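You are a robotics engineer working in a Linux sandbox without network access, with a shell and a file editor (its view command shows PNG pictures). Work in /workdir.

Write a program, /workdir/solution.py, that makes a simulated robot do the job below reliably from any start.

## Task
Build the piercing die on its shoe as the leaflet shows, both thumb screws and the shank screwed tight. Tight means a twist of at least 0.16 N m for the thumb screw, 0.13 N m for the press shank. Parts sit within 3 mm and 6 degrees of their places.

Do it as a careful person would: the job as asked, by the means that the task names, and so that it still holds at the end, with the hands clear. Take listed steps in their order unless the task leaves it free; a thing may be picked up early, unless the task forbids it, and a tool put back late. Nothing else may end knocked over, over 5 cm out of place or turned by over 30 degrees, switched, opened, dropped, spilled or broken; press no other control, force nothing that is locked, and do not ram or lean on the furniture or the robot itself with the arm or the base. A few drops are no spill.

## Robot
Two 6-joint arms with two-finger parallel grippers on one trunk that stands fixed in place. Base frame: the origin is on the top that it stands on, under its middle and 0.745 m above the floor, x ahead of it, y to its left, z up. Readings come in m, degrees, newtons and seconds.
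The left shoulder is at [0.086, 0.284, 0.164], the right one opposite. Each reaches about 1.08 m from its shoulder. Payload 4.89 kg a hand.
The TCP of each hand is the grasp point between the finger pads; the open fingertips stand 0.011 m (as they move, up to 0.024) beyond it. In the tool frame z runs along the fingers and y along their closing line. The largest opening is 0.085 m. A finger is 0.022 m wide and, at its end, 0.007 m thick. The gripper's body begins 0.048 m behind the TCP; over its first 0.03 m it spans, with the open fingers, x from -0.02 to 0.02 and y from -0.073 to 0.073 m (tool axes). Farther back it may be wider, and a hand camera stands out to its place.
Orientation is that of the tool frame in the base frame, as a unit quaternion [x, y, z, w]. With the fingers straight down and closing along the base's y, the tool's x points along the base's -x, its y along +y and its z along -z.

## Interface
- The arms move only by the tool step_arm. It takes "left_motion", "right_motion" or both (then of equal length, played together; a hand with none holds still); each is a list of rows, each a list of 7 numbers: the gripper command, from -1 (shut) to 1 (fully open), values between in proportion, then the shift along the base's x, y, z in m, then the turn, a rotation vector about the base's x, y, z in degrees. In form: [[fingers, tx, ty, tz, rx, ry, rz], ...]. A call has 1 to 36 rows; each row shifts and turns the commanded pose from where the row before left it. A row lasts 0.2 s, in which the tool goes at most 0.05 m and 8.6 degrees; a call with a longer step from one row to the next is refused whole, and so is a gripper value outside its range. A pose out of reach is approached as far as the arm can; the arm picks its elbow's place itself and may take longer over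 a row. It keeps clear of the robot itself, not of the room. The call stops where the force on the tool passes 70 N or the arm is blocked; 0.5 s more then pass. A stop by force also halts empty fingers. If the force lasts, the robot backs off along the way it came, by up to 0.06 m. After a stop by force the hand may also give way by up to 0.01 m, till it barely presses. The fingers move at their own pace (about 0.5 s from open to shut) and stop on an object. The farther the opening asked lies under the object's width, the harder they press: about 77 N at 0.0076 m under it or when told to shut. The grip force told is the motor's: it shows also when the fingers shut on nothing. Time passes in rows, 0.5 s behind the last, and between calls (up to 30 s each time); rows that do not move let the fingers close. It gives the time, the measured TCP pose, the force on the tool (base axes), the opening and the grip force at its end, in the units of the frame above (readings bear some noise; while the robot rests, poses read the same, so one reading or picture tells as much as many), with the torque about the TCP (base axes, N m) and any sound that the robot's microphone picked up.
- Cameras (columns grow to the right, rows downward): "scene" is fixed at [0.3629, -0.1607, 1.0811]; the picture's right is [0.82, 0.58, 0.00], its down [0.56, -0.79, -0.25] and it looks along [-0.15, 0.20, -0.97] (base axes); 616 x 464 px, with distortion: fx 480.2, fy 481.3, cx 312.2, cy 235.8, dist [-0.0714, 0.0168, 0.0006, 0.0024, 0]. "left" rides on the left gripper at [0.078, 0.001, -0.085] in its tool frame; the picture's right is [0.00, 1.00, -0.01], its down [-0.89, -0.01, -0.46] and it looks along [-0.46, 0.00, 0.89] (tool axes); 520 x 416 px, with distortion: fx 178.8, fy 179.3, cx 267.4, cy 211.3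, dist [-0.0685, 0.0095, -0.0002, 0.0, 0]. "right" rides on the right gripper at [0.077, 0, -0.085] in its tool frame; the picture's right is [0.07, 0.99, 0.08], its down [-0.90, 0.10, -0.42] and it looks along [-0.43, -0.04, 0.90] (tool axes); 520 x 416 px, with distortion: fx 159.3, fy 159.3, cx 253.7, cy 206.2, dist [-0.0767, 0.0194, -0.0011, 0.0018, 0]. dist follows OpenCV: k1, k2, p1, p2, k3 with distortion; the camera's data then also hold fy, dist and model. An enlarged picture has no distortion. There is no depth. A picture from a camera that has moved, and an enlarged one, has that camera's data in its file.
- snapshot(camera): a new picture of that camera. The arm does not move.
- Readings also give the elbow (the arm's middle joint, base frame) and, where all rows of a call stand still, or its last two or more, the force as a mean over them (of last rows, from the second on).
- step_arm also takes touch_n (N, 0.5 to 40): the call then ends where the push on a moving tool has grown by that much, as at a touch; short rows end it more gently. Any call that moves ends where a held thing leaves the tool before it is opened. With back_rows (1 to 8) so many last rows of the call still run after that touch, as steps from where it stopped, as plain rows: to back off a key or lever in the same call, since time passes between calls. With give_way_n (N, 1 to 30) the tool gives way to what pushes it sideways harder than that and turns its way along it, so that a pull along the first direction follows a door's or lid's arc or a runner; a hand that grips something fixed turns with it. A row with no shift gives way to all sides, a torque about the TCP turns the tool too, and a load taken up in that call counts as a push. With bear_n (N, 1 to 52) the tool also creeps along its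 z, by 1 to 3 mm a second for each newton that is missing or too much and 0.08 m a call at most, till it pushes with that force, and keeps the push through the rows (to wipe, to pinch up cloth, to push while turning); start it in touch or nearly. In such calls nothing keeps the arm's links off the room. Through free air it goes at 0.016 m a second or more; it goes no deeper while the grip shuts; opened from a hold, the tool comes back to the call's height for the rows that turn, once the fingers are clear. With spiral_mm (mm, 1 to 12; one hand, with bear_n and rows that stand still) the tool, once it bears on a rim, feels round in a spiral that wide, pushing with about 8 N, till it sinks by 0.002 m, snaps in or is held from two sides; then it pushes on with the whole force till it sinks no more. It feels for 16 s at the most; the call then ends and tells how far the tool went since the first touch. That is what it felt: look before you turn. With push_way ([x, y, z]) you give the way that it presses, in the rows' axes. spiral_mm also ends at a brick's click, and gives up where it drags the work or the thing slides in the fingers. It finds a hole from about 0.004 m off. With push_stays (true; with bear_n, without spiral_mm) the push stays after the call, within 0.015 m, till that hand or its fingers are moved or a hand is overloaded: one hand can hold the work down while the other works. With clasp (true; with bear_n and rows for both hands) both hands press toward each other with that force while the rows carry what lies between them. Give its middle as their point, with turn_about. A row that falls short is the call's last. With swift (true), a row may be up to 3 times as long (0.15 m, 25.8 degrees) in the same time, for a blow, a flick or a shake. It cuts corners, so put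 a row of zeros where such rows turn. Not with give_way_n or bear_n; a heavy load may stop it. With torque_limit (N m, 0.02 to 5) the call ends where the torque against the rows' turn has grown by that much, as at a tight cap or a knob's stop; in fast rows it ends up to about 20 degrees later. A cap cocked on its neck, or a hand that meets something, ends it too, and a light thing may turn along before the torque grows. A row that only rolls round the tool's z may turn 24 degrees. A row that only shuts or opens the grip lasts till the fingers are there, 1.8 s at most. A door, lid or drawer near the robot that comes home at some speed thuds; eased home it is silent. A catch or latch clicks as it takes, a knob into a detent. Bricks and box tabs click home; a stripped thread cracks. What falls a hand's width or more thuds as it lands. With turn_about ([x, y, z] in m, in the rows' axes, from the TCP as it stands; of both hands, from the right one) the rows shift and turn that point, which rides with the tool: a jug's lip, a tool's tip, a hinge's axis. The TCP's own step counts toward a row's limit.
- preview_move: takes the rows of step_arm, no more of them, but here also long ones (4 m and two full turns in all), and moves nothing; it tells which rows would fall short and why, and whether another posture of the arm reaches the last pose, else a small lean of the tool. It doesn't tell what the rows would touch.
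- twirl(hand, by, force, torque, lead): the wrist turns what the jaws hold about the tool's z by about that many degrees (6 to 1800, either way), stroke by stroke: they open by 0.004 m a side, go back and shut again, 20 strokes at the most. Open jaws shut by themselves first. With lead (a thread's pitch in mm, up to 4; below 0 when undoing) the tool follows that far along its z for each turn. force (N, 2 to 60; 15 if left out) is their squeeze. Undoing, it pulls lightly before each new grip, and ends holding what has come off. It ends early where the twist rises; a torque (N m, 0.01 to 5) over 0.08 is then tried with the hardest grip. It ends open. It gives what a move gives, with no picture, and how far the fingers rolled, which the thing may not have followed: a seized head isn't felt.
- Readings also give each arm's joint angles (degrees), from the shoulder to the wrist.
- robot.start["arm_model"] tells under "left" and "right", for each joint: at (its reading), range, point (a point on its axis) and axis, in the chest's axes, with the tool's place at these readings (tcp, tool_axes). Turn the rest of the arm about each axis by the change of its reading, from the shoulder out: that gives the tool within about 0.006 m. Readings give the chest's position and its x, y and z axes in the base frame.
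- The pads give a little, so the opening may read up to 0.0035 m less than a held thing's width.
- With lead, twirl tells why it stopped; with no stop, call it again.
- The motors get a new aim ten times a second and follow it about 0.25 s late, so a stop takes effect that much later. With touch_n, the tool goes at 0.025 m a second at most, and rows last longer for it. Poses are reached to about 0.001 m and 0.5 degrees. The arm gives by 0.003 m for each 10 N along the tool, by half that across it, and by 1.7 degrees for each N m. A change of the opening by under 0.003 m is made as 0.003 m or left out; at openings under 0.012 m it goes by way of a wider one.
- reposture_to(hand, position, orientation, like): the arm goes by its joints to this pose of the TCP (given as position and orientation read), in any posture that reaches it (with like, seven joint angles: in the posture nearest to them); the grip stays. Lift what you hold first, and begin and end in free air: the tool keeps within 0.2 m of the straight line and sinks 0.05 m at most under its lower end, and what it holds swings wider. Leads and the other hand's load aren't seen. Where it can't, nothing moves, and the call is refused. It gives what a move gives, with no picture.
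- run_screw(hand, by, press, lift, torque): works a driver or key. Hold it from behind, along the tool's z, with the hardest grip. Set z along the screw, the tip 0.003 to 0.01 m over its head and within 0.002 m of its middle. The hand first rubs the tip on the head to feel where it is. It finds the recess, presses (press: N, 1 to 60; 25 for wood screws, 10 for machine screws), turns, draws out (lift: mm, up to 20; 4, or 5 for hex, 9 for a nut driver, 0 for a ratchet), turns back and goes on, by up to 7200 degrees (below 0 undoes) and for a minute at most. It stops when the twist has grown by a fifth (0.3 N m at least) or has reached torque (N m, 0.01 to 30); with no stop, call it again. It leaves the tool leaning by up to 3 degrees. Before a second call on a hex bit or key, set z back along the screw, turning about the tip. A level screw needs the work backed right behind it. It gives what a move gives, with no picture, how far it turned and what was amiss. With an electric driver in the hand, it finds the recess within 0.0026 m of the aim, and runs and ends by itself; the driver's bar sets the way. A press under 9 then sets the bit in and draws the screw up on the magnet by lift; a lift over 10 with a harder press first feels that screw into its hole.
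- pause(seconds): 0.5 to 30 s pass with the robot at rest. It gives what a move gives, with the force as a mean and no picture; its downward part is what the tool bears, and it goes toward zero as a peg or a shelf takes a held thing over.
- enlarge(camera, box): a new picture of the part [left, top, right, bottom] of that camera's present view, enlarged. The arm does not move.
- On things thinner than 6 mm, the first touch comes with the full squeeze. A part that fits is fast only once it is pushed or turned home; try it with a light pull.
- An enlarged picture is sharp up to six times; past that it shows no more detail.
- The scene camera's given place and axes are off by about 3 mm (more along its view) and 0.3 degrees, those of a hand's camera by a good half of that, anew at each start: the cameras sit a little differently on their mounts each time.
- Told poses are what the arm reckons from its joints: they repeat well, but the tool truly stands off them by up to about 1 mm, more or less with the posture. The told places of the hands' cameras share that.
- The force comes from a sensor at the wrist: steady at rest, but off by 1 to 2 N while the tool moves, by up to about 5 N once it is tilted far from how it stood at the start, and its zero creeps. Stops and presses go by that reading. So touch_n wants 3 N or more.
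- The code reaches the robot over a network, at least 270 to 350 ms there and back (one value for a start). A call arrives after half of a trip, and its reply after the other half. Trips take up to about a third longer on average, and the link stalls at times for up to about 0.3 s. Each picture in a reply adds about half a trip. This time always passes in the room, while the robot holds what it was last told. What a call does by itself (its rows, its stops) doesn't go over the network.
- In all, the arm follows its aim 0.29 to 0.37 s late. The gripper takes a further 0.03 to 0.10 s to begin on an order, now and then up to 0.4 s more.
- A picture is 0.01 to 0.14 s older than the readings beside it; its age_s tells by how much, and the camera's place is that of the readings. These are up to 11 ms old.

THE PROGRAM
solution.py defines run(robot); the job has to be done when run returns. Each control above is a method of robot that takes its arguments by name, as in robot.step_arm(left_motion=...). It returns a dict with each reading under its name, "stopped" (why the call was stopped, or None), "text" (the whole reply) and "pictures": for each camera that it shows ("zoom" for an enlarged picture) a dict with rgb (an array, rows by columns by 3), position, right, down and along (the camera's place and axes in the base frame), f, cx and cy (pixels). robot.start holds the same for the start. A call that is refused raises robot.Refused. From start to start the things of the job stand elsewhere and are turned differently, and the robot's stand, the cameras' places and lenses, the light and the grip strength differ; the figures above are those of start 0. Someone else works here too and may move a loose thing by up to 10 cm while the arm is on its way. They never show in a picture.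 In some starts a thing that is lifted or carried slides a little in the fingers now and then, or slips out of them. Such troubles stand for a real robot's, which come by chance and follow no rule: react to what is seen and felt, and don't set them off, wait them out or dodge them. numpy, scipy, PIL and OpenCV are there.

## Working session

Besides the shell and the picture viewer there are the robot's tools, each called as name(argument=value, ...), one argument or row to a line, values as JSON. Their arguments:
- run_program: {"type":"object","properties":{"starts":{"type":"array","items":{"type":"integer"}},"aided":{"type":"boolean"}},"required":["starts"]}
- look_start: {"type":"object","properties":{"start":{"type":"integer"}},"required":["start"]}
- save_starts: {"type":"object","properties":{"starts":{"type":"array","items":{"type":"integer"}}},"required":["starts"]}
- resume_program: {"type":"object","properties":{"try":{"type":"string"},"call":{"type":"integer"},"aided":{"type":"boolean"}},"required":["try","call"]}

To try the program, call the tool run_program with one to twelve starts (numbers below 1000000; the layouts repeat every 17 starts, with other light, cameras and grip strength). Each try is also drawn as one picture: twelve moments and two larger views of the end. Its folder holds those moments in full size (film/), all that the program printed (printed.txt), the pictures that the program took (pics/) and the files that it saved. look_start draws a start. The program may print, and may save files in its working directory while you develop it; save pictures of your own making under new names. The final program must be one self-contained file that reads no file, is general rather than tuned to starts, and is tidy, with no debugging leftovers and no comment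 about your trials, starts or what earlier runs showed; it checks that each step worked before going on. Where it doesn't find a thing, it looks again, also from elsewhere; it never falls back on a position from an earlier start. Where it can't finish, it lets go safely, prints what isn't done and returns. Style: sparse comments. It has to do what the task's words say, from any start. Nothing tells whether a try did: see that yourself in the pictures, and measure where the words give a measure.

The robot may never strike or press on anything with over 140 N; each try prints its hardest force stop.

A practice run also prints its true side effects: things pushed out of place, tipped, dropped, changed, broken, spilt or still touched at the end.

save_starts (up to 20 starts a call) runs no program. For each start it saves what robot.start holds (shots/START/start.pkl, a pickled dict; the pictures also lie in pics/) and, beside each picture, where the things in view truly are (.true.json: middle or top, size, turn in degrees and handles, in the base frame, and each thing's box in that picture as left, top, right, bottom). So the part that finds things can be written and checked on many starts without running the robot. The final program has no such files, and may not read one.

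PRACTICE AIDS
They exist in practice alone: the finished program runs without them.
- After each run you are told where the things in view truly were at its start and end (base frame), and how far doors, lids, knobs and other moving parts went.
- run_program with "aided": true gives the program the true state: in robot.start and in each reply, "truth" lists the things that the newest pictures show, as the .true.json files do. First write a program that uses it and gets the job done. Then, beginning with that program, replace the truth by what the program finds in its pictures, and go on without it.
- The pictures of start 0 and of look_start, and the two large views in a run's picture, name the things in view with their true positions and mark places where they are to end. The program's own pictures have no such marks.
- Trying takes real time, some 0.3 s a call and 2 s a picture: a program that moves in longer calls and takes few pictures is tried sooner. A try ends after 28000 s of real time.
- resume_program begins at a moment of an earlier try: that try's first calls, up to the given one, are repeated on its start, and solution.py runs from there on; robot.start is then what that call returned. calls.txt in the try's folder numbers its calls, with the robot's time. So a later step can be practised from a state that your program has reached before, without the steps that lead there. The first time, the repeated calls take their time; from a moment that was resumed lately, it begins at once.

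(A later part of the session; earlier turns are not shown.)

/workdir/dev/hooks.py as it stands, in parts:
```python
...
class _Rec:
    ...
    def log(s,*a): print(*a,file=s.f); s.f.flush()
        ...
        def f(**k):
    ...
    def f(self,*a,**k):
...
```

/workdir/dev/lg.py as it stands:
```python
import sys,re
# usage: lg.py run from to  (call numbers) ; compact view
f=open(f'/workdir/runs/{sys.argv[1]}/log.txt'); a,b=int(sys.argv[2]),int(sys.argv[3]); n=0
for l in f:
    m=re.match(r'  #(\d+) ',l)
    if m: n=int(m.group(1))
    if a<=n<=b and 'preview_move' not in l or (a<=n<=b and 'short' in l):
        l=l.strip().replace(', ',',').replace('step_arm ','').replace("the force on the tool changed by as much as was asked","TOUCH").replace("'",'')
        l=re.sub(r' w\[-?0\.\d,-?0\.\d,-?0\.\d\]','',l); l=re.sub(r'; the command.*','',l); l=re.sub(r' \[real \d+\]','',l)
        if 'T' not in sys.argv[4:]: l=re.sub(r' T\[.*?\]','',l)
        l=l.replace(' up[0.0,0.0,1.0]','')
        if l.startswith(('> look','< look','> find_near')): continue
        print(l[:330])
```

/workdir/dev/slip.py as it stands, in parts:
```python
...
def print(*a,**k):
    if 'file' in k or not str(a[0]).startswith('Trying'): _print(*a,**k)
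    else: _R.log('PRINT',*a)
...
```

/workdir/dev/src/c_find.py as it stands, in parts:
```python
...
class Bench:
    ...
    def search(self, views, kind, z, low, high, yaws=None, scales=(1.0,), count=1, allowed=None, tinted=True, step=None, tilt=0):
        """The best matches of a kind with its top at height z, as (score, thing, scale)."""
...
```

run_program(
  starts=[170,171,172,173,174,175,176,177,178,179,180,181],
)

```text
start 170: the program ran to its end; ended at 2003 s after 811 calls; force stops 0; side effects: none; picture: runs/025_start170/film.png
truly, at the start (base frame, m): guide pillar middle [0.225, -0.335, 0.052], turned 137.0 degrees; die button middle [0.204, -0.139, 0.006], turned 107.0 degrees; spacer ring middle [0.274, 0.027, 0.004], turned 89.0 degrees; die spring middle [0.266, -0.054, 0.013], turned 86.0 degrees; piercing punch middle [0.235, 0.193, 0.03], turned 38.0 degrees; guide pillar middle [0.231, -0.278, 0.052], turned -24.0 degrees; die button middle [0.086, 0.227, 0.006], turned 70.0 degrees; spacer ring middle [0.317, 0.09, 0.004], turned 50.0 degrees; die spring middle [0.014, 0.281, 0.013], turned 112.0 degrees; piercing punch middle [0.28, 0.177, 0.03], turned 177.0 degrees; gauge pin middle [0.237, -0.221, 0.015], turned -24.0 degrees; gauge pin middle [0.278, -0.283, 0.015], turned 180.0 degrees; gauge pin middle [0.284, -0.226, 0.015], turned 7.0 degrees; stripper plate middle [0.08, -0.141, 0.02], turned -51.0 degrees; punch plate middle [-0.025, -0.177, 0.021], turned -80.0 degrees; top plate middle [0.024, 0.179, 0.002], turned 120.0 degrees
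truly, at the end (base frame, m): guide pillar middle [0.158, 0.072, 0.052], turned 145.0 degrees; spacer ring middle [0.155, -0.058, 0.034], turned 31.0 degrees; die spring middle [0.154, -0.058, 0.068], turned 75.0 degrees; guide pillar middle [0.155, -0.058, 0.052], turned -24.0 degrees; spacer ring middle [0.158, 0.072, 0.034], turned 19.0 degrees; gauge pin middle [0.193, 0.047, 0.027], turned 117.0 degrees; gauge pin middle [0.192, -0.035, 0.027], turned 10.0 degrees; gauge pin middle [0.12, 0.008, 0.027], turned 178.0 degrees; stripper plate middle [0.156, 0.007, 0.046], turned 88.0 degrees; punch plate middle [0.156, 0.006, 0.091], turned -92.0 degrees; top plate middle [0.156, 0.006, 0.103], turned 88.0 degrees; thumb screw middle [0.155, -0.038, 0.11], turned -95.0 degrees; thumb screw middle [0.158, 0.05, 0.11], turned -88.0 degrees; press shank middle [0.156, 0.006, 0.126], turned -166.0 degrees
Trying again: the gauge pin slipped out of the fingers.
The die is built and screwed tight.

start 171: the program ran to its end; ended at 1809 s after 749 calls; force stops 0; side effects: none; picture: runs/025_start171/film.png
truly, at the start (base frame, m): guide pillar middle [0.215, -0.344, 0.049], turned -63.0 degrees; die button middle [0.036, 0.235, 0.004], turned 114.0 degrees; spacer ring middle [0.222, -0.085, 0.002], turned 64.0 degrees; die spring middle [0.131, 0.155, 0.011], turned 82.0 degrees; piercing punch middle [0.226, 0.27, 0.028], turned -33.0 degrees; guide pillar middle [0.222, -0.289, 0.049], turned 126.0 degrees; die button middle [0.308, -0.069, 0.004], turned 113.0 degrees; spacer ring middle [0.245, 0.078, 0.002], turned 63.0 degrees; die spring middle [0.188, -0.129, 0.011], turned 70.0 degrees; piercing punch middle [0.267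, 0.247, 0.028], turned -133.0 degrees; gauge pin middle [0.229, -0.233, 0.013], turned 48.0 degrees; gauge pin middle [0.268, -0.294, 0.013], turned -29.0 degrees; gauge pin middle [0.275, -0.239, 0.013], turned 153.0 degrees; stripper plate middle [0.096, -0.179, 0.016], turned -121.0 degrees; punch plate middle [-0.007, -0.158, 0.017], turned 87.0 degrees; top plate middle [0.047, 0.122, 0.0], turned 77.0 degrees
truly, at the end (base frame, m): guide pillar middle [0.143, 0.057, 0.049], turned -18.0 degrees; guide pillar middle [0.132, -0.069, 0.049], turned 118.0 degrees; die button middle [0.135, -0.03, 0.023], turned 109.0 degrees; gauge pin middle [0.176, 0.03, 0.025], turned -169.0 degrees; gauge pin middle [0.168, -0.049, 0.025], turned -33.0 degrees; gauge pin middle [0.102, -0.003, 0.025], turned -34.0 degrees; stripper plate middle [0.137, -0.006, 0.043], turned 85.0 degrees; punch plate middle [0.138, -0.006, 0.087], turned 85.0 degrees; top plate middle [0.138, -0.007, 0.098], turned 84.0 degrees; thumb screw middle [0.142, 0.036, 0.105], turned 73.0 degrees; thumb screw middle [0.134, -0.049, 0.105], turned -25.0 degrees; press shank middle [0.138, -0.007, 0.12], turned 87.0 degrees
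The die is built and screwed tight.

start 172: the program ran to its end; ended at 4796 s after 1353 calls; force stops 0; side effects: none; picture: runs/025_start172/film.png
truly, at the start (base frame, m): guide pillar middle [0.268, -0.283, 0.051], turned -175.0 degrees; die button middle [0.155, 0.147, 0.005], turned 68.0 degrees; spacer ring middle [0.236, -0.144, 0.002], turned 150.0 degrees; die spring middle [0.352, 0.01, 0.012], turned 99.0 degrees; piercing punch middle [0.226, 0.201, 0.029], turned -163.0 degrees; guide pillar middle [0.277, -0.226, 0.051], turned -28.0 degrees; die button middle [0.277, 0.103, 0.005], turned 92.0 degrees; spacer ring middle [0.323, 0.089, 0.002], turned 104.0 degrees; die spring middle [0.077, 0.163, 0.012], turned 139.0 degrees; piercing punch middle [0.274, 0.196, 0.029], turned 13.0 degrees; gauge pin middle [0.285, -0.17, 0.014], turned -160.0 degrees; gauge pin middle [0.324, -0.233, 0.014], turned 66.0 degrees; gauge pin middle [0.332, -0.177, 0.014], turned 160.0 degrees; stripper plate middle [0.05, -0.205, 0.018], turned -76.0 degrees; punch plate middle [0.124, -0.176, 0.019], turned -70.0 degrees; top plate middle [-0.027, 0.155, 0.001], turned 131.0 degrees
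truly, at the end (base frame, m): guide pillar middle [0.163, 0.062, 0.051], turned -163.0 degrees; die spring middle [0.172, -0.066, 0.067], turned 73.0 degrees; piercing punch middle [0.167, 0.022, 0.074], turned 149.0 degrees; guide pillar middle [0.173, -0.067, 0.051], turned -29.0 degrees; die button middle [0.17, -0.026, 0.024], turned 68.0 degrees; spacer ring middle [0.173, -0.067, 0.033], turned 46.0 degrees; piercing punch middle [0.169, -0.026, 0.074], turned -31.0 degrees; gauge pin middle [0.132, -0.006, 0.026], turned 125.0 degrees; gauge pin middle [0.208, -0.04, 0.026], turned 167.0 degrees; gauge pin middle [0.2, 0.042, 0.026], turned 179.0 degrees; stripper plate middle [0.168, -0.002, 0.045], turned -86.0 degrees; punch plate middle [0.168, -0.002, 0.09], turned -88.0 degrees; top plate middle [0.168, -0.002, 0.101], turned 92.0 degrees; thumb screw middle [0.166, 0.042, 0.108], turned -115.0 degrees; thumb screw middle [0.17, -0.045, 0.108], turned 121.0 degrees; press shank middle [0.26, 0.312, 0.031], turned 105.0 degrees
Trying again: the spacer ring slipped out of the fingers.
Trying again: the spacer ring slipped out of the fingers.
Trying again: the thumb screw does not get tight.
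Trying again: the thumb screw does not get tight.
Trying again: the thumb screw does not get tight.
Trying again: the thumb screw does not get tight.
Trying again: the thumb screw does not get tight.
Trying again: the thumb screw does not get tight.
Trying again: the thumb screw does not get tight.
Trying again: the thumb screw does not get tight.
Trying again: the thumb screw does not get tight.
Stopped: the thumb screw does not get tight.
Not done: 1 x thumb screw, 1 x press shank.

start 173: the program ran to its end; ended at 1737 s after 719 calls; force stops 0; side effects: none; picture: runs/025_start173/film.png
truly, at the start (base frame, m): guide pillar middle [0.277, -0.294, 0.05], turned 135.0 degrees; die button middle [0.242, -0.104, 0.006], turned 132.0 degrees; spacer ring middle [0.317, -0.106, 0.003], turned 81.0 degrees; die spring middle [0.118, 0.239, 0.012], turned 95.0 degrees; piercing punch middle [0.212, 0.209, 0.029], turned 103.0 degrees; guide pillar middle [0.262, -0.24, 0.05], turned -79.0 degrees; die button middle [0.216, 0.131, 0.006], turned 103.0 degrees; spacer ring middle [0.306, 0.096, 0.003], turned 100.0 degrees; die spring middle [0.076, 0.273, 0.012], turned 76.0 degrees; piercing punch middle [0.259, 0.206, 0.029], turned -140.0 degrees; gauge pin middle [0.247, -0.187, 0.014], turned 120.0 degrees; gauge pin middle [0.307, -0.227, 0.014], turned -69.0 degrees; gauge pin middle [0.292, -0.174, 0.014], turned 176.0 degrees; stripper plate middle [0.1, -0.221, 0.017], turned -66.0 degrees; punch plate middle [0.035, -0.237, 0.018], turned 112.0 degrees; top plate middle [0.042, 0.178, 0.001], turned 91.0 degrees
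truly, at the end (base frame, m): guide pillar middle [0.144, 0.07, 0.051], turned 148.0 degrees; spacer ring middle [0.144, 0.07, 0.033], turned 84.0 degrees; die spring middle [0.146, -0.057, 0.066], turned 54.0 degrees; guide pillar middle [0.147, -0.057, 0.051], turned -76.0 degrees; die button middle [0.145, 0.029, 0.025], turned 142.0 degrees; spacer ring middle [0.147, -0.056, 0.033], turned 34.0 degrees; die spring middle [0.145, 0.07, 0.066], turned 42.0 degrees; piercing punch middle [0.146, -0.017, 0.073], turned 170.0 degrees; gauge pin middle [0.18, 0.048, 0.026], turned -162.0 degrees; gauge pin middle [0.182, -0.032, 0.026], turned 11.0 degrees; gauge pin middle [0.11, 0.005, 0.026], turned 58.0 degrees; stripper plate middle [0.146, 0.007, 0.045], turned -89.0 degrees; punch plate middle [0.146, 0.006, 0.089], turned 91.0 degrees; top plate middle [0.146, 0.006, 0.1], turned 91.0 degrees; thumb screw middle [0.145, 0.049, 0.106], turned 152.0 degrees; thumb screw middle [0.146, -0.037, 0.106], turned 29.0 degrees
The die is built and screwed tight.

start 174: the program ran to its end; ended at 1622 s after 664 calls; force stops 0; side effects: none; picture: runs/025_start174/film.png
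truly, at the start (base frame, m): guide pillar middle [0.243, -0.244, 0.053], turned -38.0 degrees; die button middle [0.278, -0.064, 0.007], turned 98.0 degrees; spacer ring middle [0.231, 0.062, 0.004], turned 54.0 degrees; die spring middle [0.146, 0.241, 0.014], turned 102.0 degrees; piercing punch middle [0.267, 0.198, 0.031], turned 99.0 degrees; guide pillar middle [0.241, -0.185, 0.053], turned 135.0 degrees; die button middle [0.292, 0.017, 0.007], turned 110.0 degrees; spacer ring middle [0.265, -0.017, 0.004], turned 107.0 degrees; piercing punch middle [0.316, 0.194, 0.031], turned 120.0 degrees; gauge pin middle [0.239, -0.127, 0.016], turned -151.0 degrees; gauge pin middle [0.289, -0.184, 0.016], turned 62.0 degrees; gauge pin middle [0.288, -0.126, 0.016], turned -15.0 degrees; stripper plate middle [0.017, -0.192, 0.019], turned -108.0 degrees; punch plate middle [0.125, -0.171, 0.02], turned 82.0 degrees; top plate middle [0.045, 0.18, 0.002], turned 75.0 degrees; thumb screw middle [0.272, 0.256, 0.02], turned 33.0 degrees
truly, at the end (base frame, m): guide pillar middle [0.143, -0.039, 0.053], turned -35.0 degrees; guide pillar middle [0.147, 0.093, 0.053], turned 145.0 degrees; die button middle [0.146, 0.051, 0.026], turned 138.0 degrees; piercing punch middle [0.144, 0.003, 0.077], turned 122.0 degrees; gauge pin middle [0.108, 0.028, 0.028], turned 118.0 degrees; gauge pin middle [0.181, -0.015, 0.028], turned 32.0 degrees; gauge pin middle [0.183, 0.069, 0.028], turned 80.0 degrees; stripper plate middle [0.145, 0.028, 0.048], turned 88.0 degrees; punch plate middle [0.145, 0.027, 0.093], turned 88.0 degrees; top plate middle [0.145, 0.027, 0.105], turned 89.0 degrees; thumb screw middle [0.144, -0.018, 0.112], turned -113.0 degrees; thumb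 screw middle [0.146, 0.071, 0.112], turned 125.0 degrees; press shank middle [0.145, 0.027, 0.128], turned 15.0 degrees
The die is built and screwed tight.

start 175: the program ran to its end; ended at 1845 s after 751 calls; force stops 0; side effects: none; picture: runs/025_start175/film.png
truly, at the start (base frame, m): guide pillar middle [0.232, -0.32, 0.052], turned 87.0 degrees; die button middle [0.137, 0.262, 0.005], turned 101.0 degrees; spacer ring middle [0.293, 0.048, 0.002], turned 86.0 degrees; die spring middle [0.053, 0.192, 0.012], turned 106.0 degrees; piercing punch middle [0.241, 0.255, 0.029], turned 24.0 degrees; guide pillar middle [0.219, -0.262, 0.052], turned 132.0 degrees; die button middle [0.262, 0.175, 0.005], turned 118.0 degrees; spacer ring middle [0.233, 0.056, 0.002], turned 123.0 degrees; die spring middle [0.216, 0.115, 0.012], turned 81.0 degrees; piercing punch middle [0.288, 0.27, 0.029], turned -167.0 degrees; gauge pin middle [0.206, -0.204, 0.013], turned 132.0 degrees; gauge pin middle [0.267, -0.251, 0.013], turned 78.0 degrees; gauge pin middle [0.254, -0.194, 0.013], turned -124.0 degrees; stripper plate middle [0.019, -0.185, 0.017], turned 98.0 degrees; punch plate middle [0.132, -0.186, 0.018], turned -112.0 degrees; top plate middle [-0.012, 0.184, 0.0], turned 88.0 degrees
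truly, at the end (base frame, m): guide pillar middle [0.14, -0.049, 0.052], turned 79.0 degrees; spacer ring middle [0.14, -0.049, 0.033], turned 73.0 degrees; die spring middle [0.141, 0.085, 0.069], turned 66.0 degrees; piercing punch middle [0.141, 0.042, 0.076], turned 33.0 degrees; guide pillar middle [0.14, 0.085, 0.052], turned 147.0 degrees; die button middle [0.141, -0.007, 0.024], turned 102.0 degrees; spacer ring middle [0.14, 0.085, 0.033], turned 113.0 degrees; die spring middle [0.14, -0.048, 0.069], turned 150.0 degrees; piercing punch middle [0.14, -0.007, 0.076], turned -169.0 degrees; gauge pin middle [0.177, 0.06, 0.026], turned -101.0 degrees; gauge pin middle [0.178, -0.024, 0.026], turned 74.0 degrees; gauge pin middle [0.102, 0.017, 0.026], turned 30.0 degrees; stripper plate middle [0.14, 0.018, 0.046], turned 90.0 degrees; punch plate middle [0.141, 0.018, 0.092], turned -91.0 degrees; top plate middle [0.141, 0.017, 0.104], turned 90.0 degrees; thumb screw middle [0.14, -0.028, 0.111], turned -99.0 degrees
The die is built and screwed tight.

start 176: the program ran to its end; ended at 1657 s after 660 calls; force stops 2, the hardest at 109 N; side effects: none; picture: runs/025_start176/film.png
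truly, at the start (base frame, m): guide pillar middle [0.304, -0.282, 0.054], turned -140.0 degrees; die button middle [0.353, 0.109, 0.007], turned 122.0 degrees; spacer ring middle [0.369, -0.066, 0.004], turned 142.0 degrees; die spring middle [0.175, 0.197, 0.014], turned 102.0 degrees; piercing punch middle [0.265, 0.191, 0.031], turned -142.0 degrees; guide pillar middle [0.297, -0.224, 0.054], turned -42.0 degrees; die button middle [0.328, 0.0, 0.007], turned 90.0 degrees; spacer ring middle [0.308, 0.078, 0.004], turned 69.0 degrees; die spring middle [0.157, 0.264, 0.014], turned 86.0 degrees; piercing punch middle [0.313, 0.187, 0.031], turned 121.0 degrees; gauge pin middle [0.289, -0.166, 0.016], turned 168.0 degrees; gauge pin middle [0.345, -0.218, 0.016], turned -60.0 degrees; gauge pin middle [0.338, -0.16, 0.016], turned -114.0 degrees; stripper plate middle [0.129, -0.173, 0.017], turned 142.0 degrees; punch plate middle [0.057, -0.243, 0.018], turned -62.0 degrees; top plate middle [0.047, 0.254, 0.002], turned 52.0 degrees
truly, at the end (base frame, m): guide pillar middle [0.184, 0.092, 0.054], turned -117.0 degrees; die button middle [0.195, 0.001, 0.026], turned 96.0 degrees; spacer ring middle [0.185, 0.092, 0.035], turned 139.0 degrees; die spring middle [0.2, -0.04, 0.07], turned 77.0 degrees; piercing punch middle [0.195, 0.001, 0.078], turned 175.0 degrees; guide pillar middle [0.2, -0.041, 0.054], turned -50.0 degrees; die button middle [0.189, 0.05, 0.026], turned 81.0 degrees; spacer ring middle [0.199, -0.041, 0.035], turned 7.0 degrees; die spring middle [0.184, 0.092, 0.07], turned 75.0 degrees; piercing punch middle [0.189, 0.05, 0.078], turned 85.0 degrees; gauge pin middle [0.155, 0.021, 0.028], turned -162.0 degrees; gauge pin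 middle [0.234, -0.012, 0.028], turned -97.0 degrees; gauge pin middle [0.224, 0.071, 0.028], turned -146.0 degrees; stripper plate middle [0.192, 0.025, 0.048], turned 96.0 degrees; punch plate middle [0.192, 0.026, 0.094], turned -83.0 degrees; top plate middle [0.192, 0.026, 0.106], turned 97.0 degrees
The die is built and screwed tight.

start 177: the program ran to its end; ended at 1700 s after 718 calls; force stops 0; side effects: none; picture: runs/025_start177/film.png
truly, at the start (base frame, m): guide pillar middle [0.255, -0.29, 0.049], turned -94.0 degrees; die button middle [0.262, -0.076, 0.002], turned 116.0 degrees; spacer ring middle [0.317, -0.028, -0.001], turned 84.0 degrees; die spring middle [0.142, 0.166, 0.009], turned 111.0 degrees; piercing punch middle [0.235, 0.24, 0.027], turned 90.0 degrees; guide pillar middle [0.248, -0.231, 0.049], turned 95.0 degrees; die button middle [0.291, 0.035, 0.002], turned 61.0 degrees; spacer ring middle [0.281, -0.008, -0.001], turned 101.0 degrees; die spring middle [0.133, 0.297, 0.009], turned 87.0 degrees; piercing punch middle [0.284, 0.243, 0.027], turned -76.0 degrees; gauge pin middle [0.241, -0.173, 0.011], turned -1.0 degrees; gauge pin middle [0.297, -0.225, 0.011], turned 81.0 degrees; gauge pin middle [0.29, -0.167, 0.011], turned -134.0 degrees; stripper plate middle [0.062, -0.144, 0.014], turned -85.0 degrees; punch plate middle [-0.02, -0.156, 0.015], turned -88.0 degrees; top plate middle [0.047, 0.161, -0.003], turned 136.0 degrees
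truly, at the end (base frame, m): guide pillar middle [0.145, 0.051, 0.049], turned -94.0 degrees; die spring middle [0.157, -0.081, 0.066], turned 94.0 degrees; guide pillar middle [0.158, -0.081, 0.049], turned 84.0 degrees; die spring middle [0.145, 0.052, 0.066], turned 27.0 degrees; gauge pin middle [0.184, 0.031, 0.024], turned -44.0 degrees; gauge pin middle [0.192, -0.053, 0.024], turned 40.0 degrees; gauge pin middle [0.114, -0.018, 0.024], turned 117.0 degrees; stripper plate middle [0.151, -0.015, 0.043], turned -84.0 degrees; punch plate middle [0.151, -0.016, 0.089], turned -85.0 degrees; top plate middle [0.152, -0.016, 0.101], turned 95.0 degrees; thumb screw middle [0.156, -0.06, 0.108], turned 78.0 degrees; thumb screw middle [0.147, 0.029, 0.108], turned -13.0 degrees; press shank middle [0.152, -0.016, 0.125], turned 3.0 degrees
The die is built and screwed tight.

start 178: the program ran to its end; ended at 1889 s after 747 calls; force stops 0; side effects: none; picture: runs/025_start178/film.png
truly, at the start (base frame, m): guide pillar middle [0.241, -0.289, 0.05], turned 128.0 degrees; die button middle [0.309, -0.023, 0.006], turned 112.0 degrees; spacer ring middle [0.26, 0.08, 0.003], turned 66.0 degrees; die spring middle [0.09, 0.182, 0.012], turned 127.0 degrees; piercing punch middle [0.221, 0.246, 0.029], turned 99.0 degrees; guide pillar middle [0.238, -0.233, 0.05], turned -25.0 degrees; die button middle [0.305, -0.087, 0.006], turned 109.0 degrees; spacer ring middle [0.214, 0.137, 0.003], turned 81.0 degrees; die spring middle [0.015, 0.252, 0.012], turned 105.0 degrees; piercing punch middle [0.268, 0.247, 0.029], turned -92.0 degrees; gauge pin middle [0.235, -0.177, 0.014], turned -6.0 degrees; gauge pin middle [0.285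, -0.231, 0.014], turned -142.0 degrees; gauge pin middle [0.281, -0.175, 0.014], turned -75.0 degrees; stripper plate middle [0.063, -0.256, 0.019], turned -46.0 degrees; punch plate middle [0.123, -0.195, 0.02], turned -43.0 degrees; top plate middle [-0.07, 0.239, 0.001], turned 49.0 degrees
truly, at the end (base frame, m): guide pillar middle [0.128, 0.08, 0.05], turned 128.0 degrees; die spring middle [0.128, 0.08, 0.066], turned 128.0 degrees; guide pillar middle [0.139, -0.046, 0.05], turned -29.0 degrees; die spring middle [0.139, -0.046, 0.066], turned 94.0 degrees; gauge pin middle [0.098, 0.013, 0.026], turned -100.0 degrees; gauge pin middle [0.173, -0.02, 0.026], turned -51.0 degrees; gauge pin middle [0.165, 0.06, 0.026], turned -110.0 degrees; stripper plate middle [0.133, 0.017, 0.045], turned -85.0 degrees; punch plate middle [0.134, 0.017, 0.089], turned -84.0 degrees; top plate middle [0.134, 0.017, 0.1], turned -84.0 degrees; thumb screw middle [0.138, -0.026, 0.107], turned -169.0 degrees; thumb screw middle [0.129, 0.059, 0.107], turned 144.0 degrees; press shank middle [0.134, 0.017, 0.122], turned -125.0 degrees
Trying again: the die spring slipped out of the fingers.
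The die is built and screwed tight.

start 179: the program ran to its end; ended at 1657 s after 723 calls; force stops 0; side effects: none; picture: runs/025_start179/film.png
truly, at the start (base frame, m): guide pillar middle [0.214, -0.4, 0.053], turned -8.0 degrees; die button middle [0.344, 0.006, 0.009], turned 64.0 degrees; spacer ring middle [0.29, -0.04, 0.006], turned 107.0 degrees; die spring middle [0.142, 0.128, 0.015], turned 47.0 degrees; piercing punch middle [0.305, 0.195, 0.032], turned -72.0 degrees; guide pillar middle [0.216, -0.344, 0.053], turned 136.0 degrees; die button middle [0.349, 0.049, 0.009], turned 119.0 degrees; spacer ring middle [0.349, -0.075, 0.006], turned 85.0 degrees; die spring middle [0.194, 0.267, 0.015], turned 108.0 degrees; piercing punch middle [0.351, 0.195, 0.032], turned -161.0 degrees; gauge pin middle [0.219, -0.289, 0.017], turned -33.0 degrees; gauge pin middle [0.263, -0.346, 0.017], turned 141.0 degrees; gauge pin middle [0.265, -0.291, 0.017], turned 157.0 degrees; stripper plate middle [0.059, -0.227, 0.02], turned 103.0 degrees; punch plate middle [0.135, -0.173, 0.021], turned -45.0 degrees; thumb screw middle [0.305, 0.251, 0.021], turned 15.0 degrees
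truly, at the end (base frame, m): guide pillar middle [0.2, 0.043, 0.053], turned 101.0 degrees; die button middle [0.2, 0.003, 0.027], turned 50.0 degrees; spacer ring middle [0.201, 0.043, 0.035], turned 75.0 degrees; die spring middle [0.199, -0.083, 0.069], turned 34.0 degrees; piercing punch middle [0.2, -0.043, 0.076], turned -120.0 degrees; guide pillar middle [0.2, -0.082, 0.053], turned -169.0 degrees; die button middle [0.2, -0.043, 0.027], turned 118.0 degrees; spacer ring middle [0.2, -0.082, 0.035], turned 129.0 degrees; die spring middle [0.201, 0.043, 0.069], turned -57.0 degrees; piercing punch middle [0.2, 0.004, 0.076], turned 168.0 degrees; gauge pin middle [0.165, -0.02, 0.029], turned -6.0 degrees; gauge pin middle [0.235, -0.06, 0.029], turned -129.0 degrees; gauge pin middle [0.235, 0.02, 0.029], turned 122.0 degrees; stripper plate middle [0.2, -0.02, 0.047], turned 90.0 degrees; punch plate middle [0.2, -0.019, 0.091], turned -91.0 degrees; top plate middle [0.2, -0.019, 0.102], turned 90.0 degrees
Trying again: the die spring slipped out of the fingers.
The die is built and screwed tight.

start 180: the program ran to its end; ended at 1776 s after 787 calls; force stops 0; side effects: none; picture: runs/025_start180/film.png
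truly, at the start (base frame, m): guide pillar middle [0.243, -0.262, 0.054], turned 163.0 degrees; die button middle [0.293, 0.204, 0.009], turned 81.0 degrees; spacer ring middle [0.243, 0.157, 0.007], turned 63.0 degrees; die spring middle [0.051, 0.16, 0.016], turned 64.0 degrees; piercing punch middle [0.249, 0.336, 0.033], turned -109.0 degrees; guide pillar middle [0.231, -0.208, 0.054], turned 128.0 degrees; die button middle [0.302, 0.118, 0.009], turned 75.0 degrees; spacer ring middle [0.256, 0.064, 0.007], turned 85.0 degrees; die spring middle [0.241, 0.249, 0.016], turned 60.0 degrees; piercing punch middle [0.293, 0.351, 0.033], turned 19.0 degrees; gauge pin middle [0.22, -0.154, 0.018], turned -106.0 degrees; gauge pin middle [0.277, -0.199, 0.018], turned 83.0 degrees; gauge pin middle [0.265, -0.144, 0.018], turned 68.0 degrees; stripper plate middle [0.053, -0.204, 0.021], turned 107.0 degrees; punch plate middle [0.114, -0.186, 0.022], turned 109.0 degrees; top plate middle [0.057, 0.27, 0.005], turned 142.0 degrees
truly, at the end (base frame, m): guide pillar middle [0.149, 0.053, 0.054], turned 172.0 degrees; die button middle [0.144, 0.139, 0.028], turned 91.0 degrees; spacer ring middle [0.141, 0.179, 0.036], turned 64.0 degrees; die spring middle [0.142, 0.179, 0.07], turned 44.0 degrees; piercing punch middle [0.144, 0.139, 0.077], turned -98.0 degrees; guide pillar middle [0.142, 0.179, 0.054], turned 150.0 degrees; die button middle [0.147, 0.093, 0.028], turned 87.0 degrees; spacer ring middle [0.149, 0.054, 0.036], turned 123.0 degrees; die spring middle [0.149, 0.053, 0.07], turned 15.0 degrees; piercing punch middle [0.147, 0.092, 0.077], turned 15.0 degrees; gauge pin middle [0.178, 0.158, 0.03], turned 16.0 degrees; gauge pin middle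 [0.183, 0.079, 0.03], turned -146.0 degrees; gauge pin middle [0.11, 0.114, 0.03], turned 48.0 degrees; stripper plate middle [0.145, 0.116, 0.048], turned 93.0 degrees; punch plate middle [0.146, 0.116, 0.092], turned 93.0 degrees; top plate middle [0.146, 0.115, 0.103], turned -86.0 degrees
The die is built and screwed tight.

start 181: the program ran to its end; ended at 1679 s after 698 calls; force stops 0; side effects: none; picture: runs/025_start181/film.png
truly, at the start (base frame, m): guide pillar middle [0.207, -0.287, 0.058], turned -138.0 degrees; die button middle [0.324, -0.057, 0.011], turned 90.0 degrees; spacer ring middle [0.279, -0.018, 0.009], turned 93.0 degrees; die spring middle [0.18, 0.17, 0.018], turned 106.0 degrees; piercing punch middle [0.245, 0.197, 0.035], turned 149.0 degrees; guide pillar middle [0.195, -0.23, 0.058], turned 157.0 degrees; die button middle [0.072, 0.298, 0.011], turned 145.0 degrees; spacer ring middle [0.33, 0.145, 0.009], turned 88.0 degrees; die spring middle [0.332, -0.001, 0.018], turned 98.0 degrees; piercing punch middle [0.291, 0.211, 0.035], turned 161.0 degrees; gauge pin middle [0.184, -0.174, 0.02], turned 178.0 degrees; gauge pin middle [0.242, -0.221, 0.02], turned -34.0 degrees; gauge pin middle [0.231, -0.164, 0.02], turned 68.0 degrees; stripper plate middle [0.024, -0.156, 0.025], turned -77.0 degrees; punch plate middle [0.097, -0.143, 0.026], turned 102.0 degrees; top plate middle [0.043, 0.217, 0.007], turned 90.0 degrees
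truly, at the end (base frame, m): guide pillar middle [0.154, 0.087, 0.058], turned -117.0 degrees; die spring middle [0.154, 0.087, 0.074], turned 29.0 degrees; guide pillar middle [0.169, -0.043, 0.058], turned 153.0 degrees; die spring middle [0.169, -0.043, 0.074], turned 80.0 degrees; gauge pin middle [0.193, 0.068, 0.033], turned -105.0 degrees; gauge pin middle [0.202, -0.015, 0.033], turned 44.0 degrees; gauge pin middle [0.125, 0.018, 0.033], turned -128.0 degrees; stripper plate middle [0.161, 0.022, 0.052], turned -83.0 degrees; punch plate middle [0.161, 0.022, 0.097], turned 96.0 degrees; top plate middle [0.162, 0.022, 0.109], turned 96.0 degrees; thumb screw middle [0.166, -0.022, 0.116], turned 96.0 degrees; thumb screw middle [0.156, 0.066, 0.116], turned 114.0 degrees; press shank middle [0.162, 0.022, 0.132], turned 12.0 degrees
The die is built and screwed tight.
```

```bash
cd /workdir
grep twirl runs/025_start172/log.txt | sed 's/hand.: .right., //; s/, .force.*-> t[0-9]*//; s/lean\[[^]]*\] //' | sed -n '9,14p;20,21p' | cut -c1-330; echo; grep -h twirl runs/025_start172/log.txt | sed 's/.*o[0-9.]*\/[0-9]* //; s/[0-9.]\+/N/g' | sort | uniq -c | cut -c1-260 | head -5; echo;  grep twirl runs/025_start171/log.txt | grep -m2 "torque asked" | sed 's/.*lean//' | cut -c1-330; grep -n "70 N\|force on the tool pass\|stopped in" runs/025_start176/log.txt | grep -v "changed by as much" | cut -c1-400 | head -4
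```

```text
  #571 twirl  {''by': 240.0 p[170.9, -45.1, 141.6] y-36 F[0.2, -0.7, 0.7] T[0.11, 0.03, 0.01] o34.0/0 fingers rolled: 240.0 | strokes: 2
  #573 twirl  {''by': 240.0 p[169.9, -44.1, 141.3] y-37 F[0.0, -0.2, 0.5] T[0.04, 0.01, 0.01] o32.6/0 fingers rolled: 240.0 | strokes: 2
  #576 twirl  {''by': 240.0 p[169.8, -44.2, 140.7] y-37 F[0.1, -0.4, 0.7] T[0.07, 0.03, -0.01] o32.6/0 fingers rolled: 240.0 | strokes: 2
  #581 twirl  {''by': 240.0 p[168.9, -45.8, 146.9] y5 F[0.2, -0.4, 0.5] T[0.06, 0.05, -0.02] o33.7/0 fingers rolled: 240.0 | strokes: 3
  #584 twirl  {''by': 240.0 p[169.5, -45.8, 147.7] y-37 F[0.3, -0.3, 0.2] T[0.04, 0.07, 0.01] o34.0/0 fingers rolled: 240.0 | strokes: 2
  #588 twirl  {''by': 240.0 p[171.1, -44.6, 142.8] y162 F[0.1, -0.4, 0.5] T[0.07, 0.0, 0.01] o33.7/0 fingers rolled: 33.0 | strokes: 2 | stopped: the twist at the wrist rose to the torque asked for
  #627 twirl  {''by': 240.0 p[169.3, -45.3, 141.0] y-177 F[0.4, 0.0, -0.1] T[0.02, 0.07, 0.0] o33.7/0 fingers rolled: 20.0 | strokes: 2 | stopped: the twist at the wrist rose to the torque asked for
  #629 twirl  {''by': 240.0 p[169.9, -45.4, 138.4] y-36 F[-0.3, -0.1, -0.1] T[0.04, -0.03, -0.02] o33.7/0 fingers rolled: 240.0 | strokes: 2

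    132 fingers rolled: N | strokes: N
      1 fingers rolled: N | strokes: N | stopped: it turns too hard, or the strokes slip, at about N N m
     16 fingers rolled: N | strokes: N | stopped: the twist at the wrist rose to the torque asked for

[-0.1, 0.0] F[-1.0, 0.6, 0.6] T[-0.08, -0.13, -0.04] o31.9/0 fingers rolled: 14.0 | strokes: 2 | stopped: the twist at the wrist rose to the torque asked for
[-0.1, 0.2] F[-0.7, 0.9, 0.4] T[-0.13, -0.11, -0.04] o31.6/0 fingers rolled: 28.0 | strokes: 2 | stopped: the twist at the wrist rose to the torque asked for
165:  #110 step_arm l n12 g0.0 d[-0.7, 1.1, 0.0] w[0.0, 0.0, 0.0] {'bear_n': 52, 'push_way': [0, 0, -1]} -> t247 p[194.3, 2.9, 61.7] y-54 lean[0.3, -0.4] F[0.2, 0.3, 0.3] T[-0.02, 0.06, -0.01] o0.0/26 stops so far: 1, the hardest at 109 N | stopped in row 3 (left hand): the force on the tool passed its limit at 109 N (the readings are from after the stop); the commanded pose is now the measured on
205:  #131 step_arm l n12 g0.0 d[-1.6, 1.2, 0.0] w[0.0, 0.0, 0.0] {'bear_n': 52, 'push_way': [0, 0, -1]} -> t287 p[187.5, 51.2, 61.2] y-51 lean[0.2, -0.2] F[-1.5, 2.4, 4.5] T[0.06, 0.11, -0.03] o0.0/22 stops so far: 2, the hardest at 109 N | stopped in row 4 (left hand): the force on the tool passed its limit at 71 N (the readings are from after the stop); the commanded pose is now the measured on
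```

```bash
cd /workdir && cat > dev/tw.py <<'E'
import sys,re,glob
for d in [d for p in sys.argv[1:] for d in sorted(glob.glob('/workdir/runs/%s*'%p))]:
    o=d[-3:]
    for l in open(d+'/log.txt'):
        if l.startswith('> turn_in'): o+=' |'+l.split()[3][:2]+' '
        if l.startswith('< touch_top') and '|' in o: o+='(%.1f)'%(float(l.split()[2])*1e3)
        if ' twirl ' in l:
            r=float(re.search(r'rolled: (\S+)',l)[1]); o+='T%d '%r if 'torque asked' in l else 'S%d/%s '%(r,re.search(r'about (\S+) N',l)[1]) if 'too hard' in l else '?'+l.split('stopped')[-1][:60] if 'stopped' in l else '.'
    print(o[:520])
E
python3 dev/tw.py 025; python3 dev/lg.py 025_start176 107 113 | cut -c1-170 | head -9;  python3 dev/lg.py 025_start176 128 133 | cut -c1-170 | head -6
```

```text
170 |sc (4.3)... |sc (4.4).........T0 T25 (-0.2) |sc (2.7)....T23 T0 (-0.1) |sh (6.6)........T6 T13 (0.2)
171 |sc (3.6).... |sc (3.5)........T14 T28 (-0.2) |sc (2.0).....T92 T0 (-0.2) |sh (6.8).........T67 T6 (-0.3)
172 |sc (4.5)... |sc (4.7)..........T33 .S187/0.26 . |sc (-0.6)T18 .T20 .......T61 ... |sc (-0.6).....T33 .T20 .....T5  |sc (-0.8)...T25 .....T25 .... |sc (-0.6)....T11 T12 (-0.4) |sc (2.9).............. |sc (-0.5)....T18 ......... |sc (-0.7)........T69 ..... |sc (-0.5)T5 ............T18  |sc (-0.6).............. |sc (-0.5)..T36 ...........
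173 |sc (4.5).... |sc (4.4).........T80 T0 (0.1) |sc (2.9).......T28 T0 (-0.0) |sh (7.1).........T8 T0 (0.1)
174 |sc (4.3)... |sc (4.4)........T132 T0 (0.2) |sc (2.4)....T107 T1 (-0.0) |sh (6.6)........T8 T6 (0.2)
175 |sc (5.4).... |sc (5.4)..........T80 T0 (0.1) |sc (3.6).......T106 T0 (0.2) |sh (7.9).........T86 T1 (0.4)
176 |sc (5.2)... |sc (5.5).......T187 T5 (0.4) |sc (3.3)....T188 T5 (0.1) |sh (7.1).....T162 T0 (0.5)
177 |sc (4.4).... |sc (4.2)......T185 T0 (-0.1) |sc (2.6).....T101 T0 (-0.2) |sh (6.2).......T74 T1 (-0.2)
178 |sc (4.8)..... |sc (5.1)..........T0 T0 (0.4) |sc (3.0).......T0 T0 (0.2) |sh (6.8)........T110 T1 (0.4)
179 |sc (3.8)... |sc (3.7)......T87 T6 (-0.4) |sc (1.9)...T87 T6 (0.0) |sh (5.7).....T87 T6 (0.1)
180 |sc (4.2)... |sc (4.5)......T115 T0 (0.7) |sc (2.6)...T109 T1 (0.2) |sh (6.3).....T122 T0 (0.4)
181 |sc (4.3)... |sc (4.3).......T32 T0 (-0.2) |sc (2.5)....T27 T0 (-0.1) |sh (7.4)......T161 T0 (0.2)
#107 l n12 g0.0 d[0.0,-0.0,0.0] {bear_n: 52,push_way: [0,0,-1]} -> t239 p[196.0,0.6,70.8] y-54 lean[0.4,-0.5] F[-8.0,12.7,52.7] o0.0/22
#108 l n12 g0.0 d[-1.3,1.9,0.0] {bear_n: 52,push_way: [0,0,-1]} -> t242 p[195.7,0.9,70.7] y-54 lean[0.7,-1.0] F[-5.7,9.5,53.1] o0.0/22
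#109 l n12 g0.0 d[-0.9,1.4,0.0] {bear_n: 52,push_way: [0,0,-1]} -> t246 p[195.5,1.2,70.6] y-54 lean[0.9,-1.1] F[-4.5,7.4,51.9] o0.0/22
#110 l n12 g0.0 d[-0.7,1.1,0.0] {bear_n: 52,push_way: [0,0,-1]} -> t247 p[194.3,2.9,61.7] y-54 lean[0.3,-0.4] F[0.2,0.3,0.3] o0.0/26 stops so far: 1,the hardest at 109 N 
#111 l n3 g0.0 d[0.0,0.0,29.7]  -> t249 p[194.9,1.9,91.3] y-54 lean[0.5,-0.6] F[0.2,-0.1,-0.3] o0.0/26 stops so far: 1,the hardest at 109 N
< touch_top 0.0002817
> fit_part seat(die button 25.1 0)
> pick die button
> hover_over [<die button [328.0,-0.0,18.1] yaw0.0>]
#128 l n19 g0.0 d[0.0,0.0,-28.0] {touch_n: 5} -> t278 p[189.6,49.4,71.0] y-50 lean[0.2,-0.1] F[0.3,-0.6,1.4] o0.0/26 stops so far: 1,the hardest at 109 N | stopped in row
#129 l n12 g0.0 d[0.0,-0.0,0.0] {bear_n: 52,push_way: [0,0,-1]} -> t282 p[189.0,49.4,71.1] y-50 lean[0.6,-0.1] F[-10.5,10.5,51.5] o0.0/22 stops so far: 1,the hardest at 1
#130 l n12 g0.0 d[-1.6,1.6,0.0] {bear_n: 52,push_way: [0,0,-1]} -> t285 p[188.6,49.7,70.8] y-51 lean[0.6,-0.6] F[-10.8,7.3,53.5] o0.0/26 stops so far: 1,the hardest at 10
#131 l n12 g0.0 d[-1.6,1.2,0.0] {bear_n: 52,push_way: [0,0,-1]} -> t287 p[187.5,51.2,61.2] y-51 lean[0.2,-0.2] F[-1.5,2.4,4.5] o0.0/22 stops so far: 2,the hardest at 109 
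#132 l n3 g0.0 d[0.0,0.0,30.2]  -> t288 p[187.9,50.6,91.6] y-51 lean[0.5,-0.6] F[-0.1,0.1,-0.2] o0.0/26 stops so far: 2,the hardest at 109 N
< touch_top -0.0002183
```

```bash
cd /workdir && cat > dev/pr.py <<'E'
import sys,re,glob
for d in [d for p in sys.argv[2:] for d in sorted(glob.glob('/workdir/runs/%s*'%p))]:
    o=d[-3:]; on=False
    for l in open(d+'/log.txt'):
        if l.startswith('> touch_top') and sys.argv[1] in l: on=True; seq=[]
        elif on and ('bear_n' in l or 'touch_n' in l):
            F=eval(re.search(r'F(\[.*?\])',l)[1]); seq.append((eval(re.search(r' p(\[.*?\])',l)[1])[2],(F[0]**2+F[1]**2)**.5,F[2],'!' if 'limit' in l else ''))
        elif on and l.startswith('< touch_top'):
            on=False; h=float(l.split()[2])*1e3-seq[-1][0]
            if len(seq)>1: o+=' | %.1f '%(seq[0][0]+h)+' '.join('%.1f(%d/%d)%s'%(z+h,f,s,x) for z,s,f,x in seq[1:])
    if '|' in o: print(o[:260])
E
python3 dev/pr.py button 020 025; python3 dev/pr.py "gauge pin" 025|head -5; python3 dev/pr.py pillar 025|head -5; grep -B3 twirl runs/025_start172/log.txt | tail -9 | cut -c1-60,95-190; grep -h -m1 "o2[12]\.[0-9]/[0-9][0-9]" runs/025_start172/log.txt | sed 's/.* o/o/'
```

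```text
122 | 8.6 -0.3(51/13) | 5.8 -0.3(52/14)
123 | 3.9 -0.1(52/12) | 4.7 -0.3(52/15)
125 | 3.7 -0.2(53/15)
126 | 5.6 -0.2(52/14) | 8.0 0.0(51/12)
127 | 6.9 0.1(53/14) | 5.5 0.0(52/14)
128 | 6.8 -0.5(50/14) | 7.2 -0.4(50/16)
130 | 9.5 -0.1(50/12) | 9.9 -0.4(51/13)
132 | 5.1 -0.2(50/13) | 5.2 -0.1(52/13)
134 | 8.4 -0.3(53/14)
170 | 7.2 -0.2(52/12) | 6.6 -0.2(51/14)
171 | 6.2 -0.1(52/13) | 9.1 -0.4(51/13)
172 | 2.9 -0.2(54/14) | 4.8 -0.3(52/9)
173 | 9.6 0.1(53/13) | 9.7 -0.1(53/14)
174 | 3.7 -0.1(50/14) | 3.6 0.1(50/15)
175 | 8.4 -0.2(52/10) | 8.4 0.1(52/11)
176 | 9.6 9.4(52/15) 9.3(53/11) 9.2(51/8) 0.3(0/0)! | 9.6 9.7(51/14) 9.4(53/13) -0.2(4/2)!
177 | 7.7 -0.5(52/14) | 9.5 -0.2(52/13)
178 | 9.3 -0.2(51/15) | 8.0 -0.0(52/15)
179 | 6.9 -0.5(53/15) | 7.2 -0.3(50/14)
180 | 8.2 -0.0(52/14) | 7.7 -0.1(51/11)
181 | 5.5 -0.0(53/15) | 5.3 -0.3(53/11)
  #1335 step_arm r n2 g31.5 d[-0.2, -0.2, -1.1] w[0.0, 0.0, 8] y-150 lean[0.1, 0.0] F[0.5, -0.7, 1.8] T[0.13, 0.07, 0.01] o30.3/0 
  #1336 twirl  {'hand': 'right', 'by': 240.0, 'force': 15, 'd': 1.5} -> t4720 p[163.9, 43.2, 146.9] y-30 lean[0.1, 0.2] F[0.9, -0.9, 0.9] T[0.17, 0.1, 0.0] 
  #1337 step_arm r n32 g31.5 d[2.7, -0.3, -7.7] w[-0.2, 0.1,41.0] y-150 lean[0.1, -0.2] F[0.9, -0.7, 1.3] T[0.14, 0.11, 0.02] o30.3/0 
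  #1338 step_arm r n2 g31.5 d[-0.1, -0.2, -1.2] w[0.0, 0.0, 2] y-150 lean[0.1, -0.2] F[1.1, -0.6, 1.4] T[0.12, 0.14, 0.02] o30.3/0 
  #1339 twirl  {'hand': 'right', 'by': 240.0, 'force': 15, 'd': 1.5} -> t4748 p[164.9, 42.2, 146.8] y-30 lean[0.0, 0.5] F[0.9, -0.8, 1.1] T[0.14, 0.11, 0.01
  #1340 step_arm r n32 g31.5 d[1.7, 0.7, -7.6] w[-0.3, 0.2, 0.4] y-149 lean[-0.4, -0.2] F[0.5, -0.9, 1.1] T[0.17, 0.04, 0.01] o30.9/0 
  #1341 step_arm r n2 g31.5 d[-0.4, 0.4, -0.8] w[0.0, 0.0, 0] y-149 lean[-0.4, -0.2] F[0.7, -0.2, 1.0] T[0.07, 0.06, 0.01] o30.9/0 
  #1342 step_arm r n2 g31.5 d[-0.4, 0.4, 0.0] w[0.0, 0.0, 0. y-149 lean[-0.4, -0.2] F[0.8, -0.7, 1.3] T[0.14, 0.08, 0.01] o30.3/0 
  #1343 twirl  {'hand': 'right', 'by': 240.0, 'force': 15, 'd': 1.5} -> t4769 p[162.9, 42.3, 145.7] y-29 lean[-0.3, 0.2] F[1.0, -0.6, 0.8] T[0.14, 0.11, 0.0
o22.8/35 
```

```bash
cd /workdir
cat > solution.py <<'E'
import numpy as np
def run(robot):
    r=robot.start; o=''; t=np.array(r['left_force']); z0=r['left_position'][2]
    for f in (16,22,28,33,38,42,46,49,52,52,52):
        a=np.clip((np.array(r['left_force'])-t)*[0.0005,0.0005,0],-0.003,0.003)
        r=robot.step_arm(left_motion=[[-1,*map(float,a/2),0,0,0]]*2+[[-1,0,0,0,0,0,0]]*4,bear_n=f,push_way=[0,0,-1])
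        o+=' %d:%.1f%s'%(f,(r['left_position'][2]-z0)*1e3,np.round(r['left_force']).astype(int).tolist())
        if r['stopped']: o+=r['stopped'][:90]
        if r['left_position'][2]-z0<-0.009: break
    print(o.replace(', ',','))
E
```

```text
(no output)
```

resume_program(
  try="025_start176",
  call=106,
)

```text
start 176: the program ran to its end; ended at 243 s after 3 calls; force stops 0; side effects: ds button0 is still touched; picture: runs/026_start176/film.png
truly, at the start (base frame, m): guide pillar middle [0.304, -0.282, 0.054], turned -140.0 degrees; die button middle [0.353, 0.109, 0.007], turned 122.0 degrees; spacer ring middle [0.369, -0.066, 0.004], turned 142.0 degrees; die spring middle [0.175, 0.197, 0.014], turned 102.0 degrees; piercing punch middle [0.265, 0.191, 0.031], turned -142.0 degrees; guide pillar middle [0.297, -0.224, 0.054], turned -42.0 degrees; die button middle [0.328, 0.0, 0.007], turned 90.0 degrees; spacer ring middle [0.308, 0.078, 0.004], turned 69.0 degrees; die spring middle [0.157, 0.264, 0.014], turned 86.0 degrees; piercing punch middle [0.313, 0.187, 0.031], turned 121.0 degrees; gauge pin middle [0.289, -0.166, 0.016], turned 168.0 degrees; gauge pin middle [0.345, -0.218, 0.016], turned -60.0 degrees; gauge pin middle [0.338, -0.16, 0.016], turned -114.0 degrees; stripper plate middle [0.129, -0.173, 0.017], turned 142.0 degrees; punch plate middle [0.057, -0.243, 0.018], turned -62.0 degrees; top plate middle [0.047, 0.254, 0.002], turned 52.0 degrees
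truly, at the end (base frame, m): guide pillar middle [0.304, -0.282, 0.054], turned -140.0 degrees; die button middle [0.195, 0.001, 0.026], turned 96.0 degrees; spacer ring middle [0.369, -0.066, 0.004], turned 142.0 degrees; die spring middle [0.175, 0.197, 0.014], turned 102.0 degrees; piercing punch middle [0.265, 0.191, 0.031], turned -142.0 degrees; guide pillar middle [0.297, -0.224, 0.054], turned -42.0 degrees; die button middle [0.328, 0.0, 0.007], turned 90.0 degrees; spacer ring middle [0.308, 0.078, 0.004], turned 69.0 degrees; die spring middle [0.157, 0.264, 0.014], turned 86.0 degrees; piercing punch middle [0.313, 0.187, 0.031], turned 121.0 degrees; gauge pin middle [0.289, -0.166, 0.016], turned 168.0 degrees; gauge pin middle [0.345, -0.218, 0.016], turned -60.0 degrees; gauge pin middle [0.338, -0.16, 0.016], turned -114.0 degrees; stripper plate middle [0.129, -0.173, 0.017], turned 142.0 degrees; punch plate middle [0.057, -0.243, 0.018], turned -62.0 degrees; top plate middle [0.047, 0.254, 0.002], turned 52.0 degrees
 16:-0.1[-2,4,17] 22:-5.6[0,0,16] 28:-9.6[-1,2,28]
```

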